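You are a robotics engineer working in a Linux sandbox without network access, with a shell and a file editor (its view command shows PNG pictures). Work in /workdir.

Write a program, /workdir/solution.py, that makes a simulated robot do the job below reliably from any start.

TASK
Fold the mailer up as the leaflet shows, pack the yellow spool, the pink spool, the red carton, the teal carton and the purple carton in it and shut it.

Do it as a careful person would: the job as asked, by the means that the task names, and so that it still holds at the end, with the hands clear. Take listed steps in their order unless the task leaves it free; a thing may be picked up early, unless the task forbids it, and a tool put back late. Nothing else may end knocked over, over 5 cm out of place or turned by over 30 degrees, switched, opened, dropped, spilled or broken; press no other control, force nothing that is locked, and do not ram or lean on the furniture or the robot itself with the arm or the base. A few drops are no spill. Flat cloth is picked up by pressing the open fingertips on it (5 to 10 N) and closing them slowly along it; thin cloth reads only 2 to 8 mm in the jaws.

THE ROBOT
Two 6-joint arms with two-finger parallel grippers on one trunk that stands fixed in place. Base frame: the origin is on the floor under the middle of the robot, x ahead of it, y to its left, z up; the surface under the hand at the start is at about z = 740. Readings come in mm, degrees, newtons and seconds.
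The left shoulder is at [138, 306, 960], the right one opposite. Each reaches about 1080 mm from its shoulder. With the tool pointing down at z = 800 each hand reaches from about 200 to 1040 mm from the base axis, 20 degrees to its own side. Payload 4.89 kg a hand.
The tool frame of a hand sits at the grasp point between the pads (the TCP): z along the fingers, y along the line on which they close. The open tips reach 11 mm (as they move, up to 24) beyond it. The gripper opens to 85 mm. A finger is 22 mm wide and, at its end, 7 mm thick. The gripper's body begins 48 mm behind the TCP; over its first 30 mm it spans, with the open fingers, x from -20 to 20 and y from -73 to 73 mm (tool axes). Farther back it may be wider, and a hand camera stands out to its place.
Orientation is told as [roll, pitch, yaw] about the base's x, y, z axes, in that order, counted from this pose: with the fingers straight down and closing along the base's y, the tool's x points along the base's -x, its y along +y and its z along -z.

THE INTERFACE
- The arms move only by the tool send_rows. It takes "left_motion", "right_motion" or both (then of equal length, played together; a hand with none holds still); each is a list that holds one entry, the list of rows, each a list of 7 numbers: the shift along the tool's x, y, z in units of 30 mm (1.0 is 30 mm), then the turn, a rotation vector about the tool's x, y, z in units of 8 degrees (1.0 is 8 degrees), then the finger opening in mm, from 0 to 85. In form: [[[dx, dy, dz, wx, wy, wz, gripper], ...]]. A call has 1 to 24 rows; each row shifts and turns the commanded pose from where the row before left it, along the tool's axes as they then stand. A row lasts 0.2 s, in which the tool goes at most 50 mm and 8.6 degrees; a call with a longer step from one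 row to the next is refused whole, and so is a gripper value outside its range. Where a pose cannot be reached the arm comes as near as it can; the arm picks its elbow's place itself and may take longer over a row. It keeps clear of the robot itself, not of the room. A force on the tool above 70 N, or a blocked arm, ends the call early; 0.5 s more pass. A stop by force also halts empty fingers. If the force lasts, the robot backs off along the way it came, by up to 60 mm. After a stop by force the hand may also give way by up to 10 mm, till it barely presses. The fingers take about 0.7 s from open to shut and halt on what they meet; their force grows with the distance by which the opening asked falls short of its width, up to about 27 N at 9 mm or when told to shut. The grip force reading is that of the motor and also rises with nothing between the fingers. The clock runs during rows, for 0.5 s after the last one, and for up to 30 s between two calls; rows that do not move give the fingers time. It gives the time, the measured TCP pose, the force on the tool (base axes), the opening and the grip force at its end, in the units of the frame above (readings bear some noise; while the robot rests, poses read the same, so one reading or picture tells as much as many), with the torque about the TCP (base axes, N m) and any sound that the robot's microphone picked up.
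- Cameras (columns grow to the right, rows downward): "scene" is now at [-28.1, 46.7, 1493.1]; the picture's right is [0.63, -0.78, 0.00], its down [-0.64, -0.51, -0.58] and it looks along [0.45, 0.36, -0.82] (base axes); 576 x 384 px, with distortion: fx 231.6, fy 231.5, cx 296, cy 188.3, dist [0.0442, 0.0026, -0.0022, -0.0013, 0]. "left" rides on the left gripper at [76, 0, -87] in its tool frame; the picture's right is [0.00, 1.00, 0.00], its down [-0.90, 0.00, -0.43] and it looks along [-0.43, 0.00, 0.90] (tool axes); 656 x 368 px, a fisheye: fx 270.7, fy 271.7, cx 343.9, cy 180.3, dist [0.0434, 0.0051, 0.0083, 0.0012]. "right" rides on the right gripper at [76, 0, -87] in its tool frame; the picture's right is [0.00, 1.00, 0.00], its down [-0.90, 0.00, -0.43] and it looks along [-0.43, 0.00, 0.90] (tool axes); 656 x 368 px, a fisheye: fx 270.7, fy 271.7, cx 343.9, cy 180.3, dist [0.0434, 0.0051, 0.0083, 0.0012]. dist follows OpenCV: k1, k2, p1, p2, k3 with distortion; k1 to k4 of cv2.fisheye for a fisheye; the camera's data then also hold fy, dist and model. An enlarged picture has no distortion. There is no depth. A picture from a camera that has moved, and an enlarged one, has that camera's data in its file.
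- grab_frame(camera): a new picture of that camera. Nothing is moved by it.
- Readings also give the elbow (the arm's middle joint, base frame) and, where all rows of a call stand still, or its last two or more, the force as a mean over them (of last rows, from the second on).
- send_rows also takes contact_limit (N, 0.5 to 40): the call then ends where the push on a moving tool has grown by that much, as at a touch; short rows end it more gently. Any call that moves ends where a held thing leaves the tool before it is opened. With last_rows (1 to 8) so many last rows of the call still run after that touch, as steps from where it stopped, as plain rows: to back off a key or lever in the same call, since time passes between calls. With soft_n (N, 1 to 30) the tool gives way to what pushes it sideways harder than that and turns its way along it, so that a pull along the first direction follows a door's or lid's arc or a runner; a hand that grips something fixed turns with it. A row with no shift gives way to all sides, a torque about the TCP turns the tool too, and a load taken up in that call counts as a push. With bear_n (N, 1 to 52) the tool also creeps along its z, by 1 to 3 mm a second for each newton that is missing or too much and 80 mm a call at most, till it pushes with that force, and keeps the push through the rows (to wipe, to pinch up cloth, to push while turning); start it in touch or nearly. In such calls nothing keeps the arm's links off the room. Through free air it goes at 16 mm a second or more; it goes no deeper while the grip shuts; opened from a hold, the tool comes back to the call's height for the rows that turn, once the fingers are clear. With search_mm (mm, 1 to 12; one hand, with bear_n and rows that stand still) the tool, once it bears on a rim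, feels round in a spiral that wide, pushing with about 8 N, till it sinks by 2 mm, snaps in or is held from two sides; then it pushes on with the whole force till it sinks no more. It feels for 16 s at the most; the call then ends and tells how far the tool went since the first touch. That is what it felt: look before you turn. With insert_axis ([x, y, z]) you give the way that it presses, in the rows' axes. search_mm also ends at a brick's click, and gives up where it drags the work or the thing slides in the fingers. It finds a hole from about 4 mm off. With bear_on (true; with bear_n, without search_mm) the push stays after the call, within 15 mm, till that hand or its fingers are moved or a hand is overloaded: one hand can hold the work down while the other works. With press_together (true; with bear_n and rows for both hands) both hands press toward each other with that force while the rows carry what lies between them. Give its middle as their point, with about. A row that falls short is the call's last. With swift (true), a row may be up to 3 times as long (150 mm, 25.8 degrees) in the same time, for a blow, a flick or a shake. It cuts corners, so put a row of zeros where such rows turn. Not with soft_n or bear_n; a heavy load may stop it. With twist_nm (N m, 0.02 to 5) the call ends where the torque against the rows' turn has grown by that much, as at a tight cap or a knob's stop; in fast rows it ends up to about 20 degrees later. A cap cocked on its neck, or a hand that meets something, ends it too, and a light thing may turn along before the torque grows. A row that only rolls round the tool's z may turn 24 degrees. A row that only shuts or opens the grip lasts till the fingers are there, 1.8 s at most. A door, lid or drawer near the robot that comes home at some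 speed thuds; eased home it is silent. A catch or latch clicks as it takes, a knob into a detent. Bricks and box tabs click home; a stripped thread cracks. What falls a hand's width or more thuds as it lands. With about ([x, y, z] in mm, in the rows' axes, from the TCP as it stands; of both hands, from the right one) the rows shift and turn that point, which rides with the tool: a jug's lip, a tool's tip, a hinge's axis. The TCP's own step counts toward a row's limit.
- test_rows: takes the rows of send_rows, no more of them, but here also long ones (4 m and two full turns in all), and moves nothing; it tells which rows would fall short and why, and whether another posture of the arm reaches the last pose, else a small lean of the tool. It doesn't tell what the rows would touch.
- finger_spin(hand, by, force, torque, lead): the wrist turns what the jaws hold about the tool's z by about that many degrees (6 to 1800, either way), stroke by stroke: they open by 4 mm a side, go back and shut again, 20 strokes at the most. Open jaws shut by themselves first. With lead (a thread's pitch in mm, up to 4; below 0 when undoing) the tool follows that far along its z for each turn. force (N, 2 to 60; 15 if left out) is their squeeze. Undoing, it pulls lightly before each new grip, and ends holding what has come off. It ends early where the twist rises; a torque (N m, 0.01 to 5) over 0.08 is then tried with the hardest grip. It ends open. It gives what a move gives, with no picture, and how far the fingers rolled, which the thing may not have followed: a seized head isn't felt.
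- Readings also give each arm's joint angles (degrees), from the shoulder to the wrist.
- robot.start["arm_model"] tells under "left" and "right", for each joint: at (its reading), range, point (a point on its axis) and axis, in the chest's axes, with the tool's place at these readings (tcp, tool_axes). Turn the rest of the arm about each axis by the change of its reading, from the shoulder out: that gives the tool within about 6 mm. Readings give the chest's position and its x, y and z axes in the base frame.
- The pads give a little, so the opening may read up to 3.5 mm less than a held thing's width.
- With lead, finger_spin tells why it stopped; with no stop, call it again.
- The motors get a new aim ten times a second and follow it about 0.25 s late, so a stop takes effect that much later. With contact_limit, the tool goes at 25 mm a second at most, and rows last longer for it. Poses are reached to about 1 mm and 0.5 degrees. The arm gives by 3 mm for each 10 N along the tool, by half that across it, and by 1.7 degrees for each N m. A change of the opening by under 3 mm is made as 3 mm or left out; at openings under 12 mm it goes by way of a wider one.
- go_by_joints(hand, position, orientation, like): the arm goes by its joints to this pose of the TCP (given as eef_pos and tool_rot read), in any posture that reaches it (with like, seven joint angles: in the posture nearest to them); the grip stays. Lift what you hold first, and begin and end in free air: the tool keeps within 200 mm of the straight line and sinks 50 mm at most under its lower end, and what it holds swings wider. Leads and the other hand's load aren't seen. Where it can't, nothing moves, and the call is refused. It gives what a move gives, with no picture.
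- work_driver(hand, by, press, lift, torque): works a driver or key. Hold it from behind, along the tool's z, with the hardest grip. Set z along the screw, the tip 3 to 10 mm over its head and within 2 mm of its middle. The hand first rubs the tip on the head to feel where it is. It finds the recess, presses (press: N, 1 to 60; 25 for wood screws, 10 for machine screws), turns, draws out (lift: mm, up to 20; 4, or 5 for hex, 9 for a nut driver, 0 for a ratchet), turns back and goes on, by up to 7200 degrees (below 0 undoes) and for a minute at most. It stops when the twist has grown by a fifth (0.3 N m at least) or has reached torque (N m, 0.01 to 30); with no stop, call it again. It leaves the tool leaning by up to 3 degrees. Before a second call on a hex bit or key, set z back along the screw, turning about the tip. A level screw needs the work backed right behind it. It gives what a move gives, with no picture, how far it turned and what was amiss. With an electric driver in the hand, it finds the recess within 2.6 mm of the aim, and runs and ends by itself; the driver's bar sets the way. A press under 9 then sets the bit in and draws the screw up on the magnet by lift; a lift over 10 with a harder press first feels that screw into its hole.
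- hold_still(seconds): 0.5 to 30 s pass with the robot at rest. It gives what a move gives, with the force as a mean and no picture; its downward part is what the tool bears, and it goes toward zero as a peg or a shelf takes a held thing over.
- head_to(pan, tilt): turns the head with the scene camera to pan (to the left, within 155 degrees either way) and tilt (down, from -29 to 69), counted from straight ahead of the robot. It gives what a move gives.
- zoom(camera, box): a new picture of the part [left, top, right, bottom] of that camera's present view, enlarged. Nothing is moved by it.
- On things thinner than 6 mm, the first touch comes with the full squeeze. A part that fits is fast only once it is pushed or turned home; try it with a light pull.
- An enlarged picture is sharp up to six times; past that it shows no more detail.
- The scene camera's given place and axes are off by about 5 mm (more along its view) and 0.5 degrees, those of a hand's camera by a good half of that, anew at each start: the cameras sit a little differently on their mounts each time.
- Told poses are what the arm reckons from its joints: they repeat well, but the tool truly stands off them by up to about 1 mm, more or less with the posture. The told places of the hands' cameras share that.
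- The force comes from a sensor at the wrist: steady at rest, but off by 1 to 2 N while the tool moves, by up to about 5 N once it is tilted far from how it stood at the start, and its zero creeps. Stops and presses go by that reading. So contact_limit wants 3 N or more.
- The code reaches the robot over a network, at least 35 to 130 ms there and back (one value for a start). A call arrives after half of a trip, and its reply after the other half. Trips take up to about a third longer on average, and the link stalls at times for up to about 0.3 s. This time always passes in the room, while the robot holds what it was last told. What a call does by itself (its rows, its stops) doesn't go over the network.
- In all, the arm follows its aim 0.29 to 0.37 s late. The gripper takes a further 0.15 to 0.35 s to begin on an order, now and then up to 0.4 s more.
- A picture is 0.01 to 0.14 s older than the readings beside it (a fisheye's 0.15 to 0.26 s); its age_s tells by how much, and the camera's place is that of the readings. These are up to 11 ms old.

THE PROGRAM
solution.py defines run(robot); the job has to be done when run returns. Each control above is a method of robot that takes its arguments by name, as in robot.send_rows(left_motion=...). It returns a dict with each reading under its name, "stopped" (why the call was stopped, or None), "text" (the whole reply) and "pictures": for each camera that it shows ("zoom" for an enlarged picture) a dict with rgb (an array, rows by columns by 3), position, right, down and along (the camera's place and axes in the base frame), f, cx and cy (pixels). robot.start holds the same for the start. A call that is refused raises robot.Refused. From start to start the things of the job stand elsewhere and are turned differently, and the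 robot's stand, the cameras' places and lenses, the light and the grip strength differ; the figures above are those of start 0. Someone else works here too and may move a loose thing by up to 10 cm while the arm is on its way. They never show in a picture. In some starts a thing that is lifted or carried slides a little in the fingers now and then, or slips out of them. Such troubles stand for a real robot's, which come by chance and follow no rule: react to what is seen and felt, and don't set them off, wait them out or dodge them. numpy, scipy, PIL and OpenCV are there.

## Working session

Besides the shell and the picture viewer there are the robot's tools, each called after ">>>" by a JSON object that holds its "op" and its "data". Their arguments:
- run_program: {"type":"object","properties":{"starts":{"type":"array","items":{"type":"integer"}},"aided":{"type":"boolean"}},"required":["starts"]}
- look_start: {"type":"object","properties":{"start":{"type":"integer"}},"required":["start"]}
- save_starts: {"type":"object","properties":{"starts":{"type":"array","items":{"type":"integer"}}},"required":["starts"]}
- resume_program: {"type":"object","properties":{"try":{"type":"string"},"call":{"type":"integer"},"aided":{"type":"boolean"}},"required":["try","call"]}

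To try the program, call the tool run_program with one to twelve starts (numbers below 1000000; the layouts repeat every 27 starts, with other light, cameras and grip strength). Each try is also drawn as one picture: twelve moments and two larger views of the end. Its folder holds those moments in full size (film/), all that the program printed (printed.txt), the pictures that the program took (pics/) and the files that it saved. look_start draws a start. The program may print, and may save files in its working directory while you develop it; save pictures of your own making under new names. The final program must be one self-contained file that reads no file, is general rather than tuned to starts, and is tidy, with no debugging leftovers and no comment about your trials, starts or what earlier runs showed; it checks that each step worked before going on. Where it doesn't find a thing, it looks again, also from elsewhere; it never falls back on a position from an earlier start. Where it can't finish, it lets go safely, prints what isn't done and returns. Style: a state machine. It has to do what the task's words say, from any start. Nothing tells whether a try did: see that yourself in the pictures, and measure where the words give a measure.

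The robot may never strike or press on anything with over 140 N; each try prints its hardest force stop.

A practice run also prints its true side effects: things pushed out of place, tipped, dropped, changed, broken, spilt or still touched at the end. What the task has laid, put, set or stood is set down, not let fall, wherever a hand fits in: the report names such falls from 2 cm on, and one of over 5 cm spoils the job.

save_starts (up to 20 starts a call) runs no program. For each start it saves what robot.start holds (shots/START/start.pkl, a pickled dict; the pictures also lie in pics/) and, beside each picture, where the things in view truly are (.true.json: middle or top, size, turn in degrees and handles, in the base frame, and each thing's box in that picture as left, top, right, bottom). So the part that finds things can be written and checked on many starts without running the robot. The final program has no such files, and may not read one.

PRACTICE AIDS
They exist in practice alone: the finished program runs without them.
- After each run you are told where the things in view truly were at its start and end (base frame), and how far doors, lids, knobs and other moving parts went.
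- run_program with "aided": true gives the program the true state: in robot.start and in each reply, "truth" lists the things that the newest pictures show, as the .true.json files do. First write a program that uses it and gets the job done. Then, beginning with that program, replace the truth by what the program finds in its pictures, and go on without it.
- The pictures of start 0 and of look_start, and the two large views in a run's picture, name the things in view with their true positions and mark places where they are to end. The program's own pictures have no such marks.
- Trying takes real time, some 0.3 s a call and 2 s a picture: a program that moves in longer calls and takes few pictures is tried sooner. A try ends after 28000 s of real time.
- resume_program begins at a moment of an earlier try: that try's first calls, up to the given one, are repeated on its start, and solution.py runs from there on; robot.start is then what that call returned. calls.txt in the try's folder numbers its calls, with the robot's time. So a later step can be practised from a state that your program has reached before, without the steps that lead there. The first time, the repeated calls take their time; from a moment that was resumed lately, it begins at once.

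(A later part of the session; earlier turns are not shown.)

>>> {"op": "run_program", "data": {"starts": [14,0,1,22], "aided": true}}

```text
start 14: the program ran to its end; ended at 357 s after 243 calls; force stops 6, the hardest at 96 N; side effects: none; picture: runs/047_start14/film.png
truly, at the start (base frame, mm): mailer middle [426.0, 31.0, 741.0], turned -87.0 degrees; yellow spool middle [546.0, 274.0, 748.0], turned 2.0 degrees; mailer inside top [428.0, 31.0, 743.0], turned -87.0 degrees; pink spool middle [309.0, 229.0, 748.0], turned -6.0 degrees; red carton middle [454.0, -235.0, 748.0], turned -16.0 degrees; teal carton middle [366.0, -307.0, 748.0], turned 8.0 degrees; purple carton middle [548.0, -317.0, 748.0], turned 27.0 degrees; leaflet middle [776.0, 353.0, 873.0], turned -92.0 degrees; mailer left lid wing middle [609.0, 155.0, 741.0], turned to 0.0 degrees (shut 90.0, open 0.0); mailer left back ear middle [515.0, 161.0, 741.0], turned to 0.0 degrees (shut 90.0, open 0.0); mailer left side middle [420.0, 156.0, 741.0], turned to 0.0 degrees (shut 90.0, open 0.0); mailer lid middle [612.0, 40.0, 741.0], turned to -0.0 degrees (shut 90.0, open 0.0); mailer back wall middle [522.0, 35.0, 741.0], turned to -0.0 degrees (shut 90.0, open 0.0); mailer lid flap middle [698.0, 44.0, 741.0], turned to 0.0 degrees (shut 90.0, open 0.0); red bead pot middle [515.0, 510.0, 753.0], turned -90.0 degrees; mailer left front ear middle [322.0, 151.0, 741.0], turned to -0.0 degrees (shut 90.0, open 0.0)
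truly, at the end (base frame, mm): mailer middle [491.0, -112.0, 742.0], turned -74.0 degrees; yellow spool middle [546.0, 274.0, 748.0], turned 2.0 degrees; mailer inside top [493.0, -111.0, 743.0], turned -74.0 degrees; pink spool middle [309.0, 229.0, 748.0], turned -6.0 degrees; red carton middle [452.0, -356.0, 748.0], turned -16.0 degrees; teal carton middle [366.0, -307.0, 748.0], turned 8.0 degrees; purple carton middle [548.0, -317.0, 748.0], turned 27.0 degrees; bell sinker middle [405.0, 510.0, 753.0], turned -90.0 degrees; red bead pot middle [515.0, 510.0, 753.0], turned -90.0 degrees; bell sinker middle [405.0, 580.0, 753.0], turned -90.0 degrees; mailer left side middle [462.0, -10.0, 765.0], turned to 80.8 degrees (shut 90.0, open 0.0)
truly, parts that move: mailer left lid wing turns from 90 (shut) to 0 (open) degrees: 0 at the start, 0 to 0 on the way, 0 at the end; mailer left back ear turns from 90 (shut) to 0 (open) degrees: 0 at the start, -61.4 to 156.9 on the way, 89.9 at the end; mailer left side turns from 90 (shut) to 0 (open) degrees: 0 at the start, 0 to 155.6 on the way, 80.8 at the end; mailer lid turns from 90 (shut) to 0 (open) degrees: -0 at the start, -0 to -0 on the way, -0 at the end; mailer back wall turns from 90 (shut) to 0 (open) degrees: -0 at the start, -0 to -0 on the way, -0 at the end; mailer lid flap turns from 90 (shut) to 0 (open) degrees: 0 at the start, 0 to 0 on the way, 0 at the end; mailer left front ear turns from 90 (shut) to 0 (open) degrees: -0 at the start, -61.4 to 144.1 on the way, 82 at the end; mailer right front ear turns from 90 (shut) to 0 (open) degrees: -0 at the start, -67.8 to 143.7 on the way, 81.9 at the end
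Trouble trying to make room to work: stopped in row 5 (left hand): the force on the tool passed its limit at 70 N (the readings are from after the stop); the commanded pose is now the measured one.
Trouble trying to roll over the front wall: stopped in row 3 (right hand): the force on the tool passed its limit at 72 N (the readings are from after the stop); the commanded pose is now the measured one.
Trouble trying to roll over the front wall: stopped in row 7 (right hand): the force on the tool passed its limit at 70 N (the readings are from after the stop); the commanded pose is now the measured one.
Trouble trying to roll over the front wall: stopped in row 7 (right hand): the force on the tool passed its limit at 70 N (the readings are from after the stop); the commanded pose is now the measured one.
Trouble trying to roll over the front wall: stopped in row 4 (right hand): the force on the tool passed its limit at 96 N (the readings are from after the stop); the commanded pose is now the measured one.
Trouble trying to roll over the front wall: stopped in row 3 (right hand): the force on the tool passed its limit at 70 N (the readings are from after the stop); the commanded pose is now the measured one.
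Not done: roll over the front wall, lock the tabs in their slots, crease the wings, crease the flap, fold up the back wall, pack the things, shut the lid.

start 0: the program ran to its end; ended at 332 s after 220 calls; force stops 0; side effects: none; picture: runs/047_start0/film.png
truly, at the start (base frame, mm): mailer middle [454.0, 372.0, 741.0], turned -82.0 degrees; yellow spool middle [455.0, 604.0, 748.0], turned 29.0 degrees; mailer inside top [456.0, 372.0, 743.0], turned -82.0 degrees; pink spool middle [425.0, 702.0, 748.0], turned 138.0 degrees; red carton middle [294.0, 209.0, 748.0], turned 8.0 degrees; teal carton middle [610.0, 165.0, 748.0], turned 18.0 degrees; purple carton middle [494.0, 88.0, 748.0], turned -29.0 degrees; mailer left front ear middle [340.0, 482.0, 741.0], turned to -0.0 degrees (shut 90.0, open 0.0); mailer left side middle [436.0, 496.0, 741.0], turned to 0.0 degrees (shut 90.0, open 0.0); mailer front wall middle [360.0, 358.0, 741.0], turned to -0.0 degrees (shut 90.0, open 0.0); mailer wall top middle [332.0, 354.0, 741.0], turned to -0.0 degrees (shut 90.0, open 0.0); mailer left back ear middle [530.0, 510.0, 741.0], turned to 0.0 degrees (shut 90.0, open 0.0); mailer inner wall middle [306.0, 350.0, 741.0], turned to -0.0 degrees (shut 90.0, open 0.0); mailer right side middle [472.0, 247.0, 741.0], turned to 0.0 degrees (shut 90.0, open 0.0); mailer back wall middle [549.0, 386.0, 741.0], turned to -0.0 degrees (shut 90.0, open 0.0); mailer right front ear middle [376.0, 233.0, 741.0], turned to -0.0 degrees (shut 90.0, open 0.0)
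truly, at the end (base frame, mm): mailer middle [550.0, 307.0, 742.0], turned -135.0 degrees; yellow spool middle [455.0, 604.0, 748.0], turned 29.0 degrees; mailer inside top [551.0, 306.0, 743.0], turned -135.0 degrees; red carton middle [294.0, 209.0, 748.0], turned 8.0 degrees; teal carton middle [388.0, 124.0, 748.0], turned 20.0 degrees; purple carton middle [494.0, 88.0, 748.0], turned -29.0 degrees; mailer inner wall middle [444.0, 413.0, 742.0], turned to -0.0 degrees (shut 90.0, open 0.0)
truly, parts that move: mailer left front ear turns from 90 (shut) to 0 (open) degrees: -0 at the start, -61.9 to 142.8 on the way, 82.7 at the end; mailer left side turns from 90 (shut) to 0 (open) degrees: 0 at the start, 0 to 155.8 on the way, 78.2 at the end; mailer front wall turns from 90 (shut) to 0 (open) degrees: -0 at the start, -0 to -0 on the way, 0 at the end; mailer wall top turns from 90 (shut) to 0 (open) degrees: -0 at the start, -0 to -0 on the way, 0 at the end; mailer left back ear turns from 90 (shut) to 0 (open) degrees: 0 at the start, -61.9 to 154.3 on the way, 91.3 at the end; mailer inner wall turns from 90 (shut) to 0 (open) degrees: -0 at the start, -0 to -0 on the way, -0 at the end; mailer right side turns from 90 (shut) to 0 (open) degrees: 0 at the start, 0 to 148.6 on the way, 85.2 at the end; mailer back wall turns from 90 (shut) to 0 (open) degrees: -0 at the start, -0 to -0 on the way, 0 at the end
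Trouble trying to fold in the ears: a pose was out of reach.
Trouble trying to fold in the ears: the hand does not bear on the card.
Trouble trying to fold in the ears: a pose was out of reach.
Trouble trying to fold in the ears: the hand does not bear on the card.
Trouble trying to fold in the ears: a pose was out of reach.
Not done: fold in the ears, roll over the front wall, lock the tabs in their slots, crease the wings, crease the flap, fold up the back wall, pack the things, shut the lid.

start 1: the program ran to its end; ended at 321 s after 261 calls; force stops 0; side effects: none; picture: runs/047_start1/film.png
truly, at the start (base frame, mm): mailer middle [646.0, -77.0, 741.0], turned -149.0 degrees; yellow spool middle [834.0, 93.0, 748.0], turned -141.0 degrees; mailer inside top [647.0, -79.0, 743.0], turned -149.0 degrees; pink spool middle [747.0, 142.0, 748.0], turned -74.0 degrees; red carton middle [392.0, -172.0, 748.0], turned -146.0 degrees; teal carton middle [480.0, -215.0, 748.0], turned 124.0 degrees; purple carton middle [436.0, -350.0, 748.0], turned -161.0 degrees; mailer right lid wing middle [645.0, -299.0, 741.0], turned to 0.0 degrees (shut 90.0, open 0.0); mailer inner wall middle [569.0, 52.0, 741.0], turned to -0.0 degrees (shut 90.0, open 0.0); mailer wall top middle [583.0, 29.0, 741.0], turned to -0.0 degrees (shut 90.0, open 0.0); mailer left front ear middle [704.0, 71.0, 741.0], turned to -0.0 degrees (shut 90.0, open 0.0); mailer front wall middle [597.0, 5.0, 741.0], turned to -0.0 degrees (shut 90.0, open 0.0); mailer lid flap middle [786.0, -311.0, 741.0], turned to 0.0 degrees (shut 90.0, open 0.0); mailer right back ear middle [588.0, -223.0, 741.0], turned to 0.0 degrees (shut 90.0, open 0.0); mailer lid middle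 [742.0, -237.0, 741.0], turned to -0.0 degrees (shut 90.0, open 0.0); light switch rocker middle [943.0, -377.0, 1243.0], turned to 7.0 degrees (shut -7.0, open 7.0)
truly, at the end (base frame, mm): mailer middle [646.0, -77.0, 741.0], turned -149.0 degrees; yellow spool middle [834.0, 93.0, 748.0], turned -141.0 degrees; mailer inside top [647.0, -79.0, 743.0], turned -149.0 degrees; pink spool middle [747.0, 142.0, 748.0], turned -74.0 degrees; red carton middle [339.0, -165.0, 748.0], turned -144.0 degrees; teal carton middle [480.0, -215.0, 748.0], turned 124.0 degrees; purple carton middle [436.0, -350.0, 748.0], turned -161.0 degrees; mailer right back ear middle [588.0, -223.0, 741.0], turned to 0.0 degrees (shut 90.0, open 0.0); mailer right side middle [539.0, -142.0, 741.0], turned to 0.0 degrees (shut 90.0, open 0.0)
truly, parts that move: mailer right lid wing turns from 90 (shut) to 0 (open) degrees: 0 at the start, 0 to 0 on the way, 0 at the end; mailer inner wall turns from 90 (shut) to 0 (open) degrees: -0 at the start, -0 to -0 on the way, -0 at the end; mailer wall top turns from 90 (shut) to 0 (open) degrees: -0 at the start, -0 to -0 on the way, -0 at the end; mailer left front ear turns from 90 (shut) to 0 (open) degrees: -0 at the start, -0 to -0 on the way, -0 at the end; mailer front wall turns from 90 (shut) to 0 (open) degrees: -0 at the start, -0 to -0 on the way, -0 at the end; mailer lid flap turns from 90 (shut) to 0 (open) degrees: 0 at the start, 0 to 0 on the way, 0 at the end; mailer right back ear turns from 90 (shut) to 0 (open) degrees: 0 at the start, 0 to 0 on the way, 0 at the end; mailer lid turns from 90 (shut) to 0 (open) degrees: -0 at the start, -0 to -0 on the way, -0 at the end
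Trouble trying to make room to work: the teal carton cannot be gripped.
Trouble trying to make room to work: the teal carton cannot be gripped.
Trouble trying to make room to work: the teal carton cannot be gripped.
Trouble trying to make room to work: the teal carton cannot be gripped.
Trouble trying to make room to work: the teal carton cannot be gripped.
Not done: fold up the sides, fold in the ears, roll over the front wall, lock the tabs in their slots, crease the wings, crease the flap, fold up the back wall, pack the things, shut the lid.

start 22: the program ran to its end; ended at 426 s after 283 calls; force stops 0; side effects: order box front is still touched; order box inner is still touched; picture: runs/047_start22/film.png
truly, at the start (base frame, mm): mailer middle [635.0, 385.0, 741.0], turned 61.0 degrees; yellow spool middle [376.0, 691.0, 748.0], turned 107.0 degrees; mailer inside top [633.0, 386.0, 743.0], turned 61.0 degrees; pink spool middle [589.0, 645.0, 748.0], turned -84.0 degrees; red carton middle [372.0, 273.0, 748.0], turned 180.0 degrees; teal carton middle [576.0, 102.0, 748.0], turned 97.0 degrees; purple carton middle [397.0, 158.0, 748.0], turned 63.0 degrees; mailer lid flap middle [397.0, 519.0, 741.0], turned to 0.0 degrees (shut 90.0, open 0.0); mailer lid middle [472.0, 477.0, 741.0], turned to 0.0 degrees (shut 90.0, open 0.0); mailer right lid wing middle [526.0, 578.0, 741.0], turned to 0.0 degrees (shut 90.0, open 0.0); mailer left lid wing middle [413.0, 378.0, 741.0], turned to 0.0 degrees (shut 90.0, open 0.0); mailer back wall middle [551.0, 432.0, 741.0], turned to -0.0 degrees (shut 90.0, open 0.0); mailer left side middle [573.0, 276.0, 741.0], turned to 0.0 degrees (shut 90.0, open 0.0); mailer left front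 ear middle [658.0, 228.0, 741.0], turned to -0.0 degrees (shut 90.0, open 0.0); mailer right back ear middle [613.0, 541.0, 741.0], turned to 0.0 degrees (shut 90.0, open 0.0); mailer left back ear middle [490.0, 323.0, 741.0], turned to 0.0 degrees (shut 90.0, open 0.0)
truly, at the end (base frame, mm): mailer middle [350.0, 568.0, 971.0], turned 0.0 degrees; yellow spool middle [376.0, 691.0, 748.0], turned 107.0 degrees; pink spool middle [589.0, 645.0, 748.0], turned -84.0 degrees; red carton middle [372.0, 273.0, 748.0], turned 180.0 degrees; teal carton middle [739.0, 12.0, 748.0], turned 97.0 degrees; purple carton middle [309.0, 206.0, 748.0], turned 64.0 degrees; mailer left front ear middle [313.0, 500.0, 1039.0], turned to 90.0 degrees (shut 90.0, open 0.0); mailer left side middle [290.0, 568.0, 1057.0], turned to 87.9 degrees (shut 90.0, open 0.0); mailer wall top middle [384.0, 500.0, 1009.0], turned to 59.3 degrees (shut 90.0, open 0.0); mailer inner wall middle [369.0, 503.0, 992.0], turned to 120.1 degrees (shut 90.0, open 0.0); mailer front wall middle [367.0, 497.0, 990.0], turned to 90.5 degrees (shut 90.0, open 0.0); mailer left back ear middle [310.0, 637.0, 1040.0], turned to 88.7 degrees (shut 90.0, open 0.0); mailer back wall middle [350.0, 664.0, 971.0], turned to -1.6 degrees (shut 90.0, open 0.0); mailer right side middle [443.0, 568.0, 922.0], turned to 87.9 degrees (shut 90.0, open 0.0); mailer right back ear middle [423.0, 637.0, 940.0], turned to 89.0 degrees (shut 90.0, open 0.0); mailer left lid wing middle [261.0, 757.0, 1044.0], turned to 0.0 degrees (shut 90.0, open 0.0)
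truly, parts that move: mailer lid flap turns from 90 (shut) to 0 (open) degrees: 0 at the start, 0 to 0 on the way, 0 at the end; mailer lid turns from 90 (shut) to 0 (open) degrees: 0 at the start, 0 to 0 on the way, -0 at the end; mailer right lid wing turns from 90 (shut) to 0 (open) degrees: 0 at the start, 0 to 0 on the way, 0 at the end; mailer left lid wing turns from 90 (shut) to 0 (open) degrees: 0 at the start, 0 to 0 on the way, 0 at the end; mailer back wall turns from 90 (shut) to 0 (open) degrees: -0 at the start, -1.6 to -0 on the way, -1.6 at the end; mailer left side turns from 90 (shut) to 0 (open) degrees: 0 at the start, 0 to 157.4 on the way, 87.9 at the end; mailer left front ear turns from 90 (shut) to 0 (open) degrees: -0 at the start, -67.2 to 143.9 on the way, 90 at the end; mailer right back ear turns from 90 (shut) to 0 (open) degrees: 0 at the start, -65.1 to 155.9 on the way, 89 at the end
Trouble trying to roll over the front wall: stopped in row 8 (left hand): the held thing left the tool; the commanded pose is now the measured one.
Trouble trying to make room to work: the mailer is not to be seen.
Trouble trying to make room to work: the mailer is not to be seen.
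Trouble trying to make room to work: the mailer is not to be seen.
Trouble trying to make room to work: the mailer is not to be seen.
Trouble trying to make room to work: the mailer is not to be seen.
Not done: roll over the front wall, lock the tabs in their slots, crease the wings, crease the flap, fold up the back wall, pack the things, shut the lid.
```

```bash
cd /workdir; cut -c1-260 runs/047_start14/log.txt | head -190
```

```text
## survey call 0 t 0.0 cpu 1
## calibrate call 3 t 0.0 cpu 3
  4 5.7 park:1390 l[-434.   -31.3  289.4] F[0.2 0.1 0.2] w0.0 r[ 441.8 -134.4  289.5] F[-0.2  0.4  0. ] w0.0 | 
  @ locate [431.1  27.1 -87.1] err [ 5.1 -3.9 -0.1] tilt 0 share 1.0 | 
  6 10.4 calibrate:1470 l[  3.4  59.7 177.5] F[-1.4  0.6 -0.3] w0.0 | 
  8 16.1 calibrate:1470 l[ -1.8  62.8 178.5] F[ 2.1 -0.7  0.3] w0.0 | 
  10 20.3 park:1390 l[-434.5  -30.2  289.9] F[-1.   0.5 -0.3] w0.0 | 
  11 24.6 calibrate:1470 r[  2.4  63.1 177.4] F[ 0.9 -0.4 -0.5] w0.0 | 
  13 30.3 calibrate:1470 r[ -3.2  60.5 176.9] F[-0.8  0.4  0.2] w0.0 | 
  15 34.8 park:1390 r[ 441.1 -132.9  289.3] F[-0.2 -0.2  0.3] w0.0 | 
  @ locate [431.2  27.1 -87.1] err [ 5.2 -3.9 -0.1] tilt 0 share 1.0 | 
  @ calibrate [425.9  31.5 -87.3] err [-0.1  0.5 -0.3] tilt 0 share 1.0 | 
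   errors [-0.9  2.2 -5.7 -0.1 -0.2  0.3] [ 3.4  2.  -3.1  0.1  0.1  0.1] [ 0.1  2.3  1.5 -0.2 -0.1 -0.4]
  20 53.4 look_over:1492 l[-233.6  135.4  177.3] F[ 0.1 -0.4  0.8] w0.0 | 
   items yellow[547. 272.   0.]e[ 1. -2.] pink[310. 227.   0.]e[ 1. -2.] red[ 453. -237.  160.]e[-1. -2.] teal[ 364. -309.    8.]e[-2. -2.] purple[ 550. -316.   28.]e[2. 1.]
## arrange call 21 t 53.4 cpu 21
  @ locate [425.9  31.5 -87.3] err [-0.1  0.5 -0.3] tilt 0 share 1.0 | 
## put_aside red carton call 23 t 53.4 cpu 22
## pick red carton call 23 t 53.4 cpu 22
  24 60.5 park:1390 l[-429.7  -27.   289.8] F[-0.2 -0.1 -1. ] w0.0 | 
  25 63.8 pick:1540 r[269.9  15.1  80.3] F[ 0.3 -0.4  0.2] w58.3 | 
  27 66.0 pick:1544 r[266.5  15.1  24.1] F[0.  0.3 0.3] w58.3 | 
  29 67.3 pick:1548 r[266.3  16.1  24.1] F[-0.2 -0.2  0.3] w58.3 | 
  30 69.0 pick:1549 r[266.3  15.9   0.6] F[-0.3  0.6 -0.5] w58.3 | 
  31 71.7 pick:1551 r[266.3  15.9   0.7] F[-0.2  0.2 -0.1] w35.7 | 
  32 72.7 pick:1553 r[266.3  15.8  12.8] F[-0.2  0.6 -0.7] w35.7 | 
   items red[ 454. -234.  164.]e[0. 0.]
  33 75.3 carry:1574 r[388.1   8.1  12.7] F[-0.3  0.4 -0.7] w35.7 | 
  34 76.2 set_down:1581 r[388.1   8.1  12.7] F[ 0.1 -0.  -0.2] w35.7 | 
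  35 77.8 set_down:1582 r[388.2   8.5   0.6] F[-0.  -0.2  0.4] w35.7 |  stopped in row 3 (right hand): the force on the tool changed by as much as was asked; the commanded pose now lies on the row's line, as far 
  36 79.9 set_down:1584 r[388.1   8.6   0.7] F[ 0.2 -0.   0.6] w43.2 | 
  37 81.8 set_down:1585 r[388.7   8.   84.9] F[ 0.1 -0.4  0.2] w43.2 | 
   items red[ 452. -356.  164.]e[0. 0.]
## arrange call 37 t 81.8 cpu 23
  @ locate [426.   31.3 -87.3] err [ 0.   0.3 -0.3] tilt 0 share 1.0 | 
## slide call 38 t 81.8 cpu 23
  39 86.0 slide:1624 l[-125.9  -95.6   78.6] F[-0.4  0.1  0.4] w0.0 r[117.1 199.9  79.6] F[0.4 0.1 0.1] w0.0 | 
  @ locate [425.9  31.2 -87.3] err [-0.1  0.2 -0.3] tilt 0 share 1.0 | 
  43 88.5 slide:1628 l[-125.8  -95.8   10.8] F[0.  0.5 0.1] w0.0 r[117.1 199.5  11.6] F[-0.2 -0.4  0.6] w0.0 | 
  @ locate [425.9  31.3 -87.3] err [-0.1  0.3 -0.3] tilt 0 share 0.97 | 
  47 90.7 slide:1632 l[-125.6  -95.4    2.8] F[-1.7 -2.7 14.3] w0.0 r[117.  199.7   2.8] F[ 0.4 -1.6  7.8] w0.0 | 
  48 92.3 slide:1634 l[-96.5 -92.4   2.9] F[0.  0.7 0.3] w0.0 r[132.7 212.5   3. ] F[0.1 0.3 0.7] w0.0 |  stops so far: 1, the hardest at 70 N stopped in row 5 (left hand): the force on the tool passed its limit at 70 N (the readings are from after the stop); 
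!! FAILED slide stopped in row 5 (left hand): the force on the tool passed its limit at 70 N (the readings are from after the stop); the commanded pose is now the measured one
!! FAILED arrange stopped in row 5 (left hand): the force on the tool passed its limit at 70 N (the readings are from after the stop); the commanded pose is now the measured one
  49 94.0 let_go:1398 l[-97.2 -92.4  99.8] F[-0.1  0.2 -1.1] w0.0 |  stops so far: 1, the hardest at 70 N
  50 95.8 let_go:1398 r[132.7 213.3  99.9] F[-0.  -0.2  0.3] w0.0 |  stops so far: 1, the hardest at 70 N
## arrange call 50 t 95.8 cpu 24
  @ locate [437.1   9.4 -85.3] err [ 0.1  0.4 -0.3] tilt 0 share 0.99 | 
## slide call 53 t 95.8 cpu 25
  54 98.9 slide:1624 l[-126.8  -95.7   79.9] F[-0.3  0.2 -0.2] w0.0 r[117.2 200.1  80. ] F[0.1 0.1 0.6] w0.0 |  stops so far: 1, the hardest at 70 N
  @ locate [437.    9.4 -85.3] err [ 0.   0.4 -0.3] tilt 0 share 1.0 | 
  58 101.1 slide:1628 l[-126.6  -95.9   12.3] F[0.3 0.6 0.3] w0.0 r[117.2 200.4  11.7] F[-0.5 -0.4 -0.1] w0.0 |  stops so far: 1, the hardest at 70 N
  @ locate [437.    9.4 -85.4] err [ 0.   0.4 -0.4] tilt 0 share 0.97 | 
  62 103.4 slide:1632 l[-126.4  -95.9    2.8] F[-0.9 -0.9 10.4] w0.0 r[116.7 200.7   2.9] F[ 0.7 -2.2  7.4] w0.0 |  stops so far: 1, the hardest at 70 N
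  63 107.3 slide:1634 l[ 39.6 -84.1   2.9] F[-5.3  0.5 13.9] w0.0 r[207.2 259.8   2.6] F[-2.5 -2.7  8.8] w0.0 |  stops so far: 1, the hardest at 70 N
  64 109.2 slide:1636 l[-126.3  -95.7  110.2] F[ 0.3  0.1 -0.2] w0.0 r[117.1 200.  109.6] F[-0.3 -0.1 -0.2] w0.0 |  stops so far: 1, the hardest at 70 N
  @ locate [ 487.3 -110.5  -74.1] err [ 0.3  0.5 -0.1] tilt 0 share 0.97 | 
## arrange call 67 t 109.2 cpu 26
  @ locate [ 487.3 -110.4  -74.1] err [ 0.3  0.6 -0.1] tilt 0 share 0.98 | 
## calibrate call 70 t 109.2 cpu 27
  71 115.6 park:1390 l[-441.1  -48.   289.1] F[ 0.8  0.1 -0.2] w0.0 r[ 366.1 -279.4  288.7] F[ 0.1  0.1 -0.7] w0.0 |  stops so far: 1, the hardest at 70 N
  @ locate [ 487.1 -110.1  -74.1] err [ 0.1  0.9 -0.1] tilt 0 share 1.0 | 
  73 120.3 calibrate:1470 l[  2.9  59.  177.7] F[-1.1  0.4  0.3] w0.0 |  stops so far: 1, the hardest at 70 N
  75 126.1 calibrate:1470 l[ -2.1  63.6 177.9] F[ 1.2 -1.2  0.1] w0.0 |  stops so far: 1, the hardest at 70 N
  77 130.4 park:1390 l[-440.5  -49.4  289.2] F[-0.2  0.2 -0.4] w0.0 |  stops so far: 1, the hardest at 70 N
  78 134.8 calibrate:1470 r[  2.9  61.7 179.6] F[ 0.7 -0.4  0.4] w0.0 |  stops so far: 1, the hardest at 70 N
  80 140.5 calibrate:1470 r[ -3.7  60.8 177.5] F[-0.8  0.4 -0.4] w0.0 |  stops so far: 1, the hardest at 70 N
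  82 145.0 park:1390 r[ 369.  -278.2  288.5] F[-0.3  0.1  0.3] w0.0 |  stops so far: 1, the hardest at 70 N
  @ locate [ 487.2 -110.2  -74.1] err [ 0.2  0.8 -0.1] tilt 0 share 1.0 | 
  @ calibrate [ 487.2 -109.8  -74.2] err [ 0.2  1.2 -0.2] tilt 0 share 1.0 | 
   errors [-1.2  3.1 -4.6 -0.1 -0.2  0.3] [ 3.3  2.3 -3.1  0.1  0.1  0.1] [ 0.2  1.9  1.7 -0.3 -0.2 -0.4]
## fold_side call 83 t 145.0 cpu 29
  84 150.5 approach:1414 l[-44.7   0.2  79.6] F[-0.  -0.1 -0.4] w0.0 r[164.4   0.8  79.9] F[ 0.3 -0.7  0.6] w0.0 |  stops so far: 1, the hardest at 70 N
  @ locate [ 487.3 -109.8  -74.1] err [ 0.3  1.2 -0.1] tilt 0 share 1.0 | 
  88 152.5 hold:1115 l[-45.7  -0.7  10.2] F[-0.2  0.2  0.5] w0.0 |  stops so far: 1, the hardest at 70 N
  89 154.4 hold:1116 l[-43.8  -0.1   2.8] F[-8.5 -3.3 23.3] w0.0 |  stops so far: 1, the hardest at 70 N
  @ locate [ 487.8 -110.5  -74.1] err [-0.2  0.5 -0.1] tilt 0 share 1.0 | 
  93 157.3 lift_edge:1135 r[160.9   0.5   0.1] F[-0.5 -1.5  5.6] w0.0 |  stops so far: 1, the hardest at 70 N
  94 158.8 lift_edge:1139 r[156.    1.2   0. ] F[6.2 0.4 4.2] w0.0 |  stops so far: 1, the hardest at 70 N
  95 159.9 lift_edge:1139 r[155.7   1.1   0. ] F[9.2 0.1 4.5] w0.0 |  stops so far: 1, the hardest at 70 N
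  96 162.4 lift_edge:1145 r[145.    0.9  29.1] F[11.9  0.4  3.9] w0.0 | rs=38 stops so far: 1, the hardest at 70 N
  97 163.4 lift_edge:1147 r[150.2   0.4  27.5] F[-1.   0.5 -0.2] w0.0 | rs=14 stops so far: 1, the hardest at 70 N
  98 164.5 fold_panel:1161 r[165.2   0.6  12.1] F[-0.3  0.5 -0.3] w0.0 | rs=14 stops so far: 1, the hardest at 70 N
  99 169.2 fold_panel:1162 r[77.9  0.8 19.6] F[ 8.4 -4.2 19.2] w0.0 | rbe=-30 rfe=-30 rs=148 stops so far: 1, the hardest at 70 N
  101 175.4 fold_panel:1164 r[102.7   0.7  44.1] F[ 0.   0.  -0.9] w0.0 | rbe=-34 rfe=-34 rs=100 stops so far: 1, the hardest at 70 N
  102 176.5 rise:1082 r[102.6   1.4  79.4] F[-0.5  0.3 -0.7] w0.0 | rbe=-34 rfe=-34 rs=90 stops so far: 1, the hardest at 70 N
  103 178.1 rise:1082 l[-44.1   0.  100.1] F[ 0.3  0.4 -0.2] w0.0 | rbe=-34 rfe=-34 rs=90 stops so far: 1, the hardest at 70 N
  @ locate [ 488.4 -110.9  -74.1] err [-0.6  1.1 -0.1] tilt 0 share 0.97 | rbe=-34 rfe=-34 rs=90
## fold_side call 106 t 178.1 cpu 31
  107 181.4 approach:1414 l[-164.4   -0.3   80.1] F[-0.1  0.1  0.5] w0.0 r[45.8  1.1 79.8] F[ 0.4 -0.1 -0.5] w0.0 | rbe=-34 rfe=-34 rs=90 stops so far: 1, the hardest at 70 N
  @ locate [ 488.3 -110.8  -74.1] err [-0.7  1.2 -0.1] tilt 0 share 0.96 | rbe=-34 rfe=-34 rs=90
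  111 183.4 hold:1115 r[45.7  0.7 10.5] F[-0.1 -0.4  0.6] w0.0 | rbe=-34 rfe=-34 rs=90 stops so far: 1, the hardest at 70 N
  112 185.4 hold:1116 r[45.   1.1  2.9] F[ 4.3 -6.8 26.6] w0.0 | rbe=-34 rfe=-34 rs=90 stops so far: 1, the hardest at 70 N
  @ locate [ 488.7 -110.3  -74.1] err [-0.3  0.7 -0.1] tilt 0 share 0.98 | rbe=-34 rfe=-34 rs=90
  116 188.3 lift_edge:1135 l[-160.4   -0.2    0. ] F[-1.7  0.1  6. ] w0.0 | rbe=-34 rfe=-34 rs=90 stops so far: 1, the hardest at 70 N
  117 189.9 lift_edge:1139 l[-154.6   -0.5    0.1] F[-4.8  0.4  6.4] w0.0 | rbe=-34 rfe=-34 rs=90 stops so far: 1, the hardest at 70 N
  118 191.0 lift_edge:1139 l[-153.9   -0.4   -0.1] F[-9.3  0.6  7.1] w0.0 | rbe=-34 rfe=-34 rs=90 stops so far: 1, the hardest at 70 N
  119 193.5 lift_edge:1145 l[-144.1   -0.3   27.2] F[-12.2   0.7   3.5] w0.0 | ls=35 rbe=-34 rfe=-34 rs=90 stops so far: 1, the hardest at 70 N
  120 194.4 lift_edge:1147 l[-150.2   -0.8   27.7] F[0.2 0.3 0. ] w0.0 | ls=13 rbe=-34 rfe=-34 rs=90 stops so far: 1, the hardest at 70 N
  121 195.6 fold_panel:1161 l[-165.2   -0.4   12.4] F[-0.1  0.   0.7] w0.0 | ls=13 rbe=-34 rfe=-34 rs=90 stops so far: 1, the hardest at 70 N
  122 200.3 fold_panel:1162 l[-76.7  -0.6  19. ] F[-11.   -3.2  18.9] w0.0 | lbe=-29 lfe=-29 ls=148 rbe=-34 rfe=-34 rs=90 stops so far: 1, the hardest at 70 N
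  124 206.4 fold_panel:1164 l[-102.7   -0.4   44.2] F[0.1 0.6 0.1] w0.0 | lbe=-30 lfe=-30 ls=97 rbe=-34 rfe=-34 rs=90 stops so far: 1, the hardest at 70 N
  125 207.6 rise:1082 l[-103.    -0.6   80.3] F[-0.2  0.5 -0.4] w0.0 | lbe=-30 lfe=-30 ls=89 rbe=-34 rfe=-34 rs=90 stops so far: 1, the hardest at 70 N
  126 209.1 rise:1082 r[45.8  2.5 99.2] F[-0.4  0.2 -0.2] w0.0 | lbe=-30 lfe=-30 ls=89 rbe=-34 rfe=-34 rs=90 stops so far: 1, the hardest at 70 N
  @ locate [ 489.2 -110.1  -74.1] err [ 0.2  0.9 -0.1] tilt 0 share 0.95 | lbe=-30 lfe=-30 ls=89 rbe=-34 rfe=-34 rs=90
## fold_ears call 129 t 209.1 cpu 33
  130 212.4 approach:1414 l[-145.1  -95.4   79.8] F[-0.1  0.4 -0.1] w0.0 r[45.6  1.2 79.7] F[-0.5  0.2  0.4] w0.0 | lfe=-30 ls=89 rbe=-34 rfe=-34 rs=90 stops so far: 1, the hardest at 70 N
  @ locate [ 489.2 -110.1  -74. ] err [ 0.2  0.9 -0. ] tilt 0 share 0.92 | lbe=-30 lfe=-30 ls=89 rbe=-34 rfe=-34 rs=90
  134 214.4 hold:1115 r[45.2  0.4  9.6] F[ 0.1  0.1 -0.2] w0.0 | lfe=-30 ls=89 rbe=-34 rfe=-34 rs=90 stops so far: 1, the hardest at 70 N
  135 216.2 hold:1116 r[45.4  0.6  3.4] F[ 2.5 -3.1  9.6] w0.0 | lfe=-30 ls=89 rbe=-34 rfe=-34 rs=90 stops so far: 1, the hardest at 70 N
  136 217.5 fold_ear:1174 l[-145.2  -72.4   23.7] F[ 0.5 -0.3  0.3] w0.0 | lfe=-30 ls=89 rbe=-34 rfe=-34 rs=90 stops so far: 1, the hardest at 70 N
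  137 221.0 fold_ear:1175 l[-65.9 -41.9  24.1] F[ 0.5 -0.5  0.1] w0.0 | lfe=144 ls=84 rbe=-34 rfe=-34 rs=90 stops so far: 1, the hardest at 70 N
  139 226.8 fold_ear:1177 l[-68.1 -95.7  73.9] F[-0.2 -0.2  0.4] w0.0 | lfe=82 ls=82 rbe=-34 rfe=-34 rs=90 stops so far: 1, the hardest at 70 N
  140 228.9 fold_ear:1174 l[-144.9   71.8   23.4] F[-0.2 -0.4  0.4] w0.0 | lbe=-30 ls=82 rbe=-34 rfe=-34 rs=90 stops so far: 1, the hardest at 70 N
  141 232.4 fold_ear:1175 l[-74.   34.4  24. ] F[0.5 0.4 0.2] w0.0 | lbe=157 lfe=82 ls=81 rbe=-34 rfe=-34 rs=90 stops so far: 1, the hardest at 70 N
  143 238.2 fold_ear:1177 l[-63.2  84.5  74. ] F[ 0.1 -0.2 -0.3] w0.0 | lbe=90 lfe=82 ls=81 rbe=-34 rfe=-34 rs=90 stops so far: 1, the hardest at 70 N
  144 239.7 rise:1082 r[45.5  2.3 99.8] F[ 0.4 -0.1 -0.9] w0.0 | lbe=90 ls=81 rbe=-34 rfe=-34 rs=90 stops so far: 1, the hardest at 70 N
  @ locate [ 489.8 -109.5  -74.1] err [-0.2  1.5 -0.1] tilt 0 share 0.92 | lbe=90 lfe=82 ls=81 rbe=-34 rfe=-34 rs=90
## fold_ears call 147 t 239.7 cpu 34
  148 243.1 approach:1414 l[-45.1  -0.2  79.6] F[-0.2 -0.5 -0.4] w0.0 r[145.  -94.1  79.9] F[-0.4  0.3 -1. ] w0.0 | lbe=90 lfe=82 ls=81 rfe=-34 rs=90 stops so far: 1, the hardest at 70 N
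  @ locate [ 489.5 -109.8  -74. ] err [-0.5  1.2 -0. ] tilt 0 share 0.9 | lbe=90 lfe=82 ls=81 rbe=-34 rfe=-34 rs=90
  152 245.2 hold:1115 l[-45.1  -0.7  10.3] F[0.9 0.3 0.4] w0.0 | lbe=90 lfe=82 ls=81 rfe=-34 rs=90 stops so far: 1, the hardest at 70 N
  153 246.9 hold:1116 l[-44.8  -0.2   3.5] F[-1.  -1.4  9.2] w0.0 | lbe=90 lfe=82 ls=81 rfe=-34 rs=90 stops so far: 1, the hardest at 70 N
  154 248.2 fold_ear:1174 r[144.9 -70.9  23.3] F[ 0.1 -0.3  0.7] w0.0 | lbe=90 lfe=82 ls=81 rfe=-34 rs=90 stops so far: 1, the hardest at 70 N
  155 251.7 fold_ear:1175 r[ 66.3 -41.2  24.1] F[-0.  -0.8  0.7] w0.0 | lbe=90 lfe=82 ls=81 rfe=144 rs=85 stops so far: 1, the hardest at 70 N
  157 257.5 fold_ear:1177 r[ 68.2 -94.5  73.7] F[0.3 0.1 0.2] w0.0 | lbe=90 lfe=82 ls=81 rfe=82 rs=83 stops so far: 1, the hardest at 70 N
  158 259.6 fold_ear:1174 r[145.2  72.7  23.5] F[ 0.5 -0.3  0.9] w0.0 | lbe=90 lfe=82 ls=81 rbe=-34 rs=83 stops so far: 1, the hardest at 70 N
  159 263.2 fold_ear:1175 r[74.8 35.8 24.3] F[-0.5 -0.2  0.6] w0.0 | lbe=90 lfe=82 ls=81 rbe=155 rfe=82 rs=82 stops so far: 1, the hardest at 70 N
  161 268.9 fold_ear:1177 r[63.6 85.9 74.2] F[ 0.5  0.2 -0.1] w0.0 | lbe=90 lfe=82 ls=81 rbe=89 rfe=82 rs=82 stops so far: 1, the hardest at 70 N
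  162 270.4 rise:1082 l[-45.   -0.2 100.2] F[ 0.7 -0.1 -0.2] w0.0 | lbe=90 lfe=82 ls=81 rbe=89 rs=82 stops so far: 1, the hardest at 70 N
  @ locate [ 489.8 -109.8  -74.1] err [-0.2  1.2 -0.1] tilt 0 share 0.89 | lbe=90 lfe=82 ls=81 rbe=89 rfe=82 rs=82
## fold_front call 165 t 270.4 cpu 35
  166 275.2 approach:1414 l[-440.3  -52.3  289.4] F[0.8 0.4 0.7] w0.0 | lbe=90 ls=81 rbe=89 rfe=82 rs=82 stops so far: 1, the hardest at 70 N
  167 278.9 approach:1414 r[  24.9 -185.    80.1] F[0.2 0.5 0.4] w0.0 | lbe=90 lfe=82 ls=81 rbe=89 rfe=82 rs=82 stops so far: 1, the hardest at 70 N
  168 284.2 approach:1414 l[10.5 19.1 89.3] F[ 1.3 -0.4  1.3] w0.0 | lbe=90 ls=81 rbe=89 rfe=82 rs=82 stops so far: 1, the hardest at 70 N
  @ locate [ 489.7 -109.9  -74.2] err [-0.3  1.1 -0.2] tilt 0 share 0.85 | lbe=90 lfe=82 ls=81 rbe=89 rfe=82 rs=82
  172 286.2 hold:1115 l[10.5 18.8 13.3] F[ 0.5 -0.2  0. ] w0.0 | lbe=90 ls=81 rbe=89 rfe=82 rs=82 stops so far: 1, the hardest at 70 N
  173 288.2 hold:1116 l[10.4 18.9  7.7] F[-6.4 -0.5 25.8] w0.0 | lbe=90 ls=81 rbe=89 rfe=82 rs=82 stops so far: 1, the hardest at 70 N
  @ locate [ 489.7 -110.   -74.2] err [-0.3  1.  -0.2] tilt 0 share 0.85 | lbe=90 lfe=82 ls=81 rbe=89 rfe=82 rs=82
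  177 291.1 lift_edge:1135 r[  24.7 -181.7    0.1] F[-0.2 -0.2  3.9] w0.0 | lbe=90 ls=81 rbe=89 rfe=82 rs=82 stops so far: 1, the hardest at 70 N
  178 292.3 lift_edge:1139 r[  25.1 -178.     0.1] F[-0.9 -0.6  0.9] w0.0 | lbe=90 ls=81 rbe=89 rfe=82 rs=82 stops so far: 2, the hardest at 72 N stopped in row 3 (right hand): the force on the tool passed its limit at 72 N (the readings are from after the sto
!! FAILED fold_front stopped in row 3 (right hand): the force on the tool passed its limit at 72 N (the readings are from after the stop); the commanded pose is now the measured one
  179 294.0 let_go:1398 l[10.3 18.6 98.9] F[ 0.   0.4 -0.4] w0.0 | lbe=90 lfe=82 rbe=89 rfe=82 rs=82 stops so far: 2, the hardest at 72 N
  180 295.7 let_go:1398 r[  25.3 -177.9   99.6] F[-0.5 -0.7 -0.2] w0.0 | lbe=90 ls=81 rbe=89 rfe=82 rs=82 stops so far: 2, the hardest at 72 N
## arrange call 180 t 295.7 cpu 37
  @ locate [ 489.8 -110.3  -74.2] err [-0.2  0.7 -0.2] tilt 0 share 0.92 | lbe=90 lfe=82 ls=81 rbe=89 rfe=82 rs=82
## fold_front call 183 t 295.7 cpu 37
  184 298.5 approach:1414 l[10.4 19.7 88.8] F[0.1 0.4 0.3] w0.0 r[  25.  -185.4   79.7] F[-0.5 -0.5 -0.1] w0.0 | lbe=90 ls=81 rbe=89 rfe=82 rs=82 stops so far: 2, the hardest at 72 N
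  @ locate [ 489.8 -110.3  -74.2] err [-0.2  0.7 -0.2] tilt 0 share 0.87 | lbe=90 lfe=82 ls=81 rbe=89 rfe=82 rs=82
  188 300.8 hold:1115 l[10.4 19.5 12.6] F[ 0.   0.  -0.4] w0.0 | lbe=90 ls=81 rbe=89 rfe=82 rs=82 stops so far: 2, the hardest at 72 N
  189 302.7 hold:1116 l[10.3 19.4  7.6] F[-6.7  0.7 28.5] w0.0 | lbe=90 ls=81 rbe=89 rfe=82 rs=82 stops so far: 2, the hardest at 72 N
  @ locate [ 489.8 -110.2  -74.2] err [-0.2  0.8 -0.2] tilt 0 share 0.87 | lbe=90 lfe=82 ls=81 rbe=89 rfe=82 rs=82
  193 305.7 lift_edge:1135 r[  25.5 -182.8    0. ] F[-0.3 -1.3  3.1] w0.0 | lbe=90 ls=81 rbe=89 rfe=82 rs=82 stops so far: 3, the hardest at 72 N stopped in row 7 (right hand): the force on the tool passed its limit at 70 N (the readings are from after the sto
!! FAILED fold_front stopped in row 7 (right hand): the force on the tool passed its limit at 70 N (the readings are from after the stop); the commanded pose is now the measured one
  194 307.4 let_go:1398 l[11.2 19.1 99.1] F[-0.  -0.5 -0.5] w0.0 | lbe=90 ls=81 rbe=89 rfe=82 rs=82 stops so far: 3, the hardest at 72 N
  195 309.1 let_go:1398 r[  25.7 -182.6   99.5] F[-0.2  0.1 -0.1] w0.0 | lbe=90 ls=81 rbe=89 rfe=82 rs=82 stops so far: 3, the hardest at 72 N
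## arrange call 195 t 309.1 cpu 39
  @ locate [ 490.  -110.5  -74.2] err [-0.   0.5 -0.2] tilt 0 share 0.92 | lbe=90 lfe=82 ls=81 rbe=89 rfe=82 rs=82
## fold_front call 198 t 309.1 cpu 39
  199 312.1 approach:1414 l[10.4 20.1 88.8] F[-0.2  0.4  0.4] w0.0 r[  24.9 -185.4   80.3] F[-0.3 -0.   0.2] w0.0 | lbe=90 ls=81 rbe=89 rfe=82 rs=82 stops so far: 3, the hardest at 72 N
  @ locate [ 489.9 -110.3  -74.2] err [-0.1  0.7 -0.2] tilt 0 share 0.86 | lbe=90 lfe=82 ls=81 rbe=89 rfe=82 rs=82
  203 314.0 hold:1115 l[11.  20.1 13.1] F[ 0.4 -0.4 -0.1] w0.0 | lbe=90 ls=81 rbe=89 rfe=82 rs=82 stops so far: 3, the hardest at 72 N
  204 315.9 hold:1116 l[10.7 20.1  7.6] F[-5.2  0.  27.7] w0.0 | lbe=90 ls=81 rbe=89 rfe=82 rs=82 stops so far: 3, the hardest at 72 N
  @ locate [ 490.  -110.4  -74.2] err [-0.   0.6 -0.2] tilt 0 share 0.86 | lbe=90 lfe=82 ls=81 rbe=89 rfe=82 rs=82
  208 318.8 lift_edge:1135 r[  24.8 -183.3    0.2] F[0.5 0.2 0.1] w0.0 | lbe=90 ls=81 rbe=89 rfe=82 rs=82 stops so far: 4, the hardest at 72 N stopped in row 7 (right hand): the force on the tool passed its limit at 70 N (the readings are from after the stop);
!! FAILED fold_front stopped in row 7 (right hand): the force on the tool passed its limit at 70 N (the readings are from after the stop); the commanded pose is now the measured one
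  209 320.5 let_go:1398 l[10.2 19.9 99.9] F[ 0.7 -0.6 -0.8] w0.0 | lbe=90 ls=81 rbe=89 rfe=82 rs=82 stops so far: 4, the hardest at 72 N
  210 322.3 let_go:1398 r[  24.9 -183.2  100.1] F[ 0.2 -0.3 -0.2] w0.0 | lbe=90 ls=81 rbe=89 rfe=82 rs=82 stops so far: 4, the hardest at 72 N
## arrange call 210 t 322.3 cpu 40
  @ locate [ 490.  -110.6  -74.2] err [ 0.   0.4 -0.2] tilt 0 share 0.92 | lbe=90 lfe=82 ls=81 rbe=89 rfe=82 rs=82
## fold_front call 213 t 322.3 cpu 41
  214 325.1 approach:1414 l[ 9.9 20.3 89.6] F[ 0.1 -0.7 -0.1] w0.0 r[  25.4 -185.1   79.9] F[0.7 0.1 0. ] w0.0 | lbe=90 ls=81 rbe=89 rfe=82 rs=82 stops so far: 4, the hardest at 72 N
  @ locate [ 489.8 -110.5  -74.2] err [-0.2  0.5 -0.2] tilt 0 share 0.93 | lbe=90 lfe=82 ls=81 rbe=89 rfe=82 rs=82
  218 327.3 hold:1115 l[10.6 20.1 13.4] F[ 0.1 -0.  -0.3] w0.0 | lbe=90 ls=81 rbe=89 rfe=82 rs=82 stops so far: 4, the hardest at 72 N
  219 329.2 hold:1116 l[10.6 20.4  7.6] F[-6.1  1.5 25.5] w0.0 | lbe=90 ls=81 rbe=89 rfe=82 rs=82 stops so far: 4, the hardest at 72 N
  @ locate [ 489.9 -110.6  -74.2] err [-0.1  0.4 -0.2] tilt 0 share 0.87 | lbe=90 lfe=82 ls=81 rbe=89 rfe=82 rs=82
  223 332.2 lift_edge:1135 r[  25.6 -182.    -0.1] F[ 0.3 -1.   6.3] w0.0 | lbe=90 ls=81 rbe=89 rfe=82 rs=82 stops so far: 4, the hardest at 72 N
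  224 333.6 lift_edge:1139 r[  25.3 -177.4    0. ] F[-0.5 -1.   1.4] w0.0 | lbe=90 ls=81 rbe=89 rfe=82 rs=82 stops so far: 5, the hardest at 96 N stopped in row 4 (right hand): the force on the tool passed its limit at 96 N (the readings are from after the sto
!! FAILED fold_front stopped in row 4 (right hand): the force on the tool passed its limit at 96 N (the readings are from after the stop); the commanded pose is now the measured one
  225 335.4 let_go:1398 l[10.3 20.6 99.3] F[-0.2 -0.3 -0.5] w0.0 | lbe=90 lfe=82 rbe=89 rfe=82 rs=82 stops so far: 5, the hardest at 96 N
  226 337.1 let_go:1398 r[  25.7 -177.5   99.7] F[-0.  -0.1 -0.5] w0.0 | lbe=90 ls=81 rbe=89 rfe=82 rs=82 stops so far: 5, the hardest at 96 N
## arrange call 226 t 337.1 cpu 42
  @ locate [ 490.7 -110.5  -74.2] err [-0.3  0.5 -0.2] tilt 0 share 0.86 | lbe=90 lfe=82 ls=81 rbe=89 rfe=82 rs=82
## fold_front call 229 t 337.1 cpu 43
  230 340.0 approach:1414 l[10.4 19.8 89.1] F[0.1 0.2 0.2] w0.0 r[  25.5 -186.3   79.9] F[-0.3 -0.2  0.3] w0.0 | lbe=90 ls=81 rbe=89 rfe=82 rs=82 stops so far: 5, the hardest at 96 N
  @ locate [ 490.6 -110.6  -74.3] err [-0.4  0.4 -0.3] tilt 0 share 0.9 | lbe=90 lfe=82 ls=81 rbe=89 rfe=82 rs=82
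  234 342.1 hold:1115 l[10.5 19.7 12.6] F[ 0.  -0.2 -0.2] w0.0 | lbe=90 ls=81 rbe=89 rfe=82 rs=82 stops so far: 5, the hardest at 96 N
  235 344.0 hold:1116 l[10.6 19.7  7.7] F[-6.6  0.8 28.4] w0.0 | lbe=90 ls=81 rbe=89 rfe=82 rs=82 stops so far: 5, the hardest at 96 N
  @ locate [ 490.6 -110.6  -74.2] err [-0.4  0.4 -0.2] tilt 0 share 0.84 | lbe=90 lfe=82 ls=81 rbe=89 rfe=82 rs=82
  239 347.1 lift_edge:1135 r[  24.9 -183.2    0. ] F[ 0.4 -1.2  6.2] w0.0 | lbe=90 ls=81 rbe=89 rfe=82 rs=82 stops so far: 5, the hardest at 96 N
```

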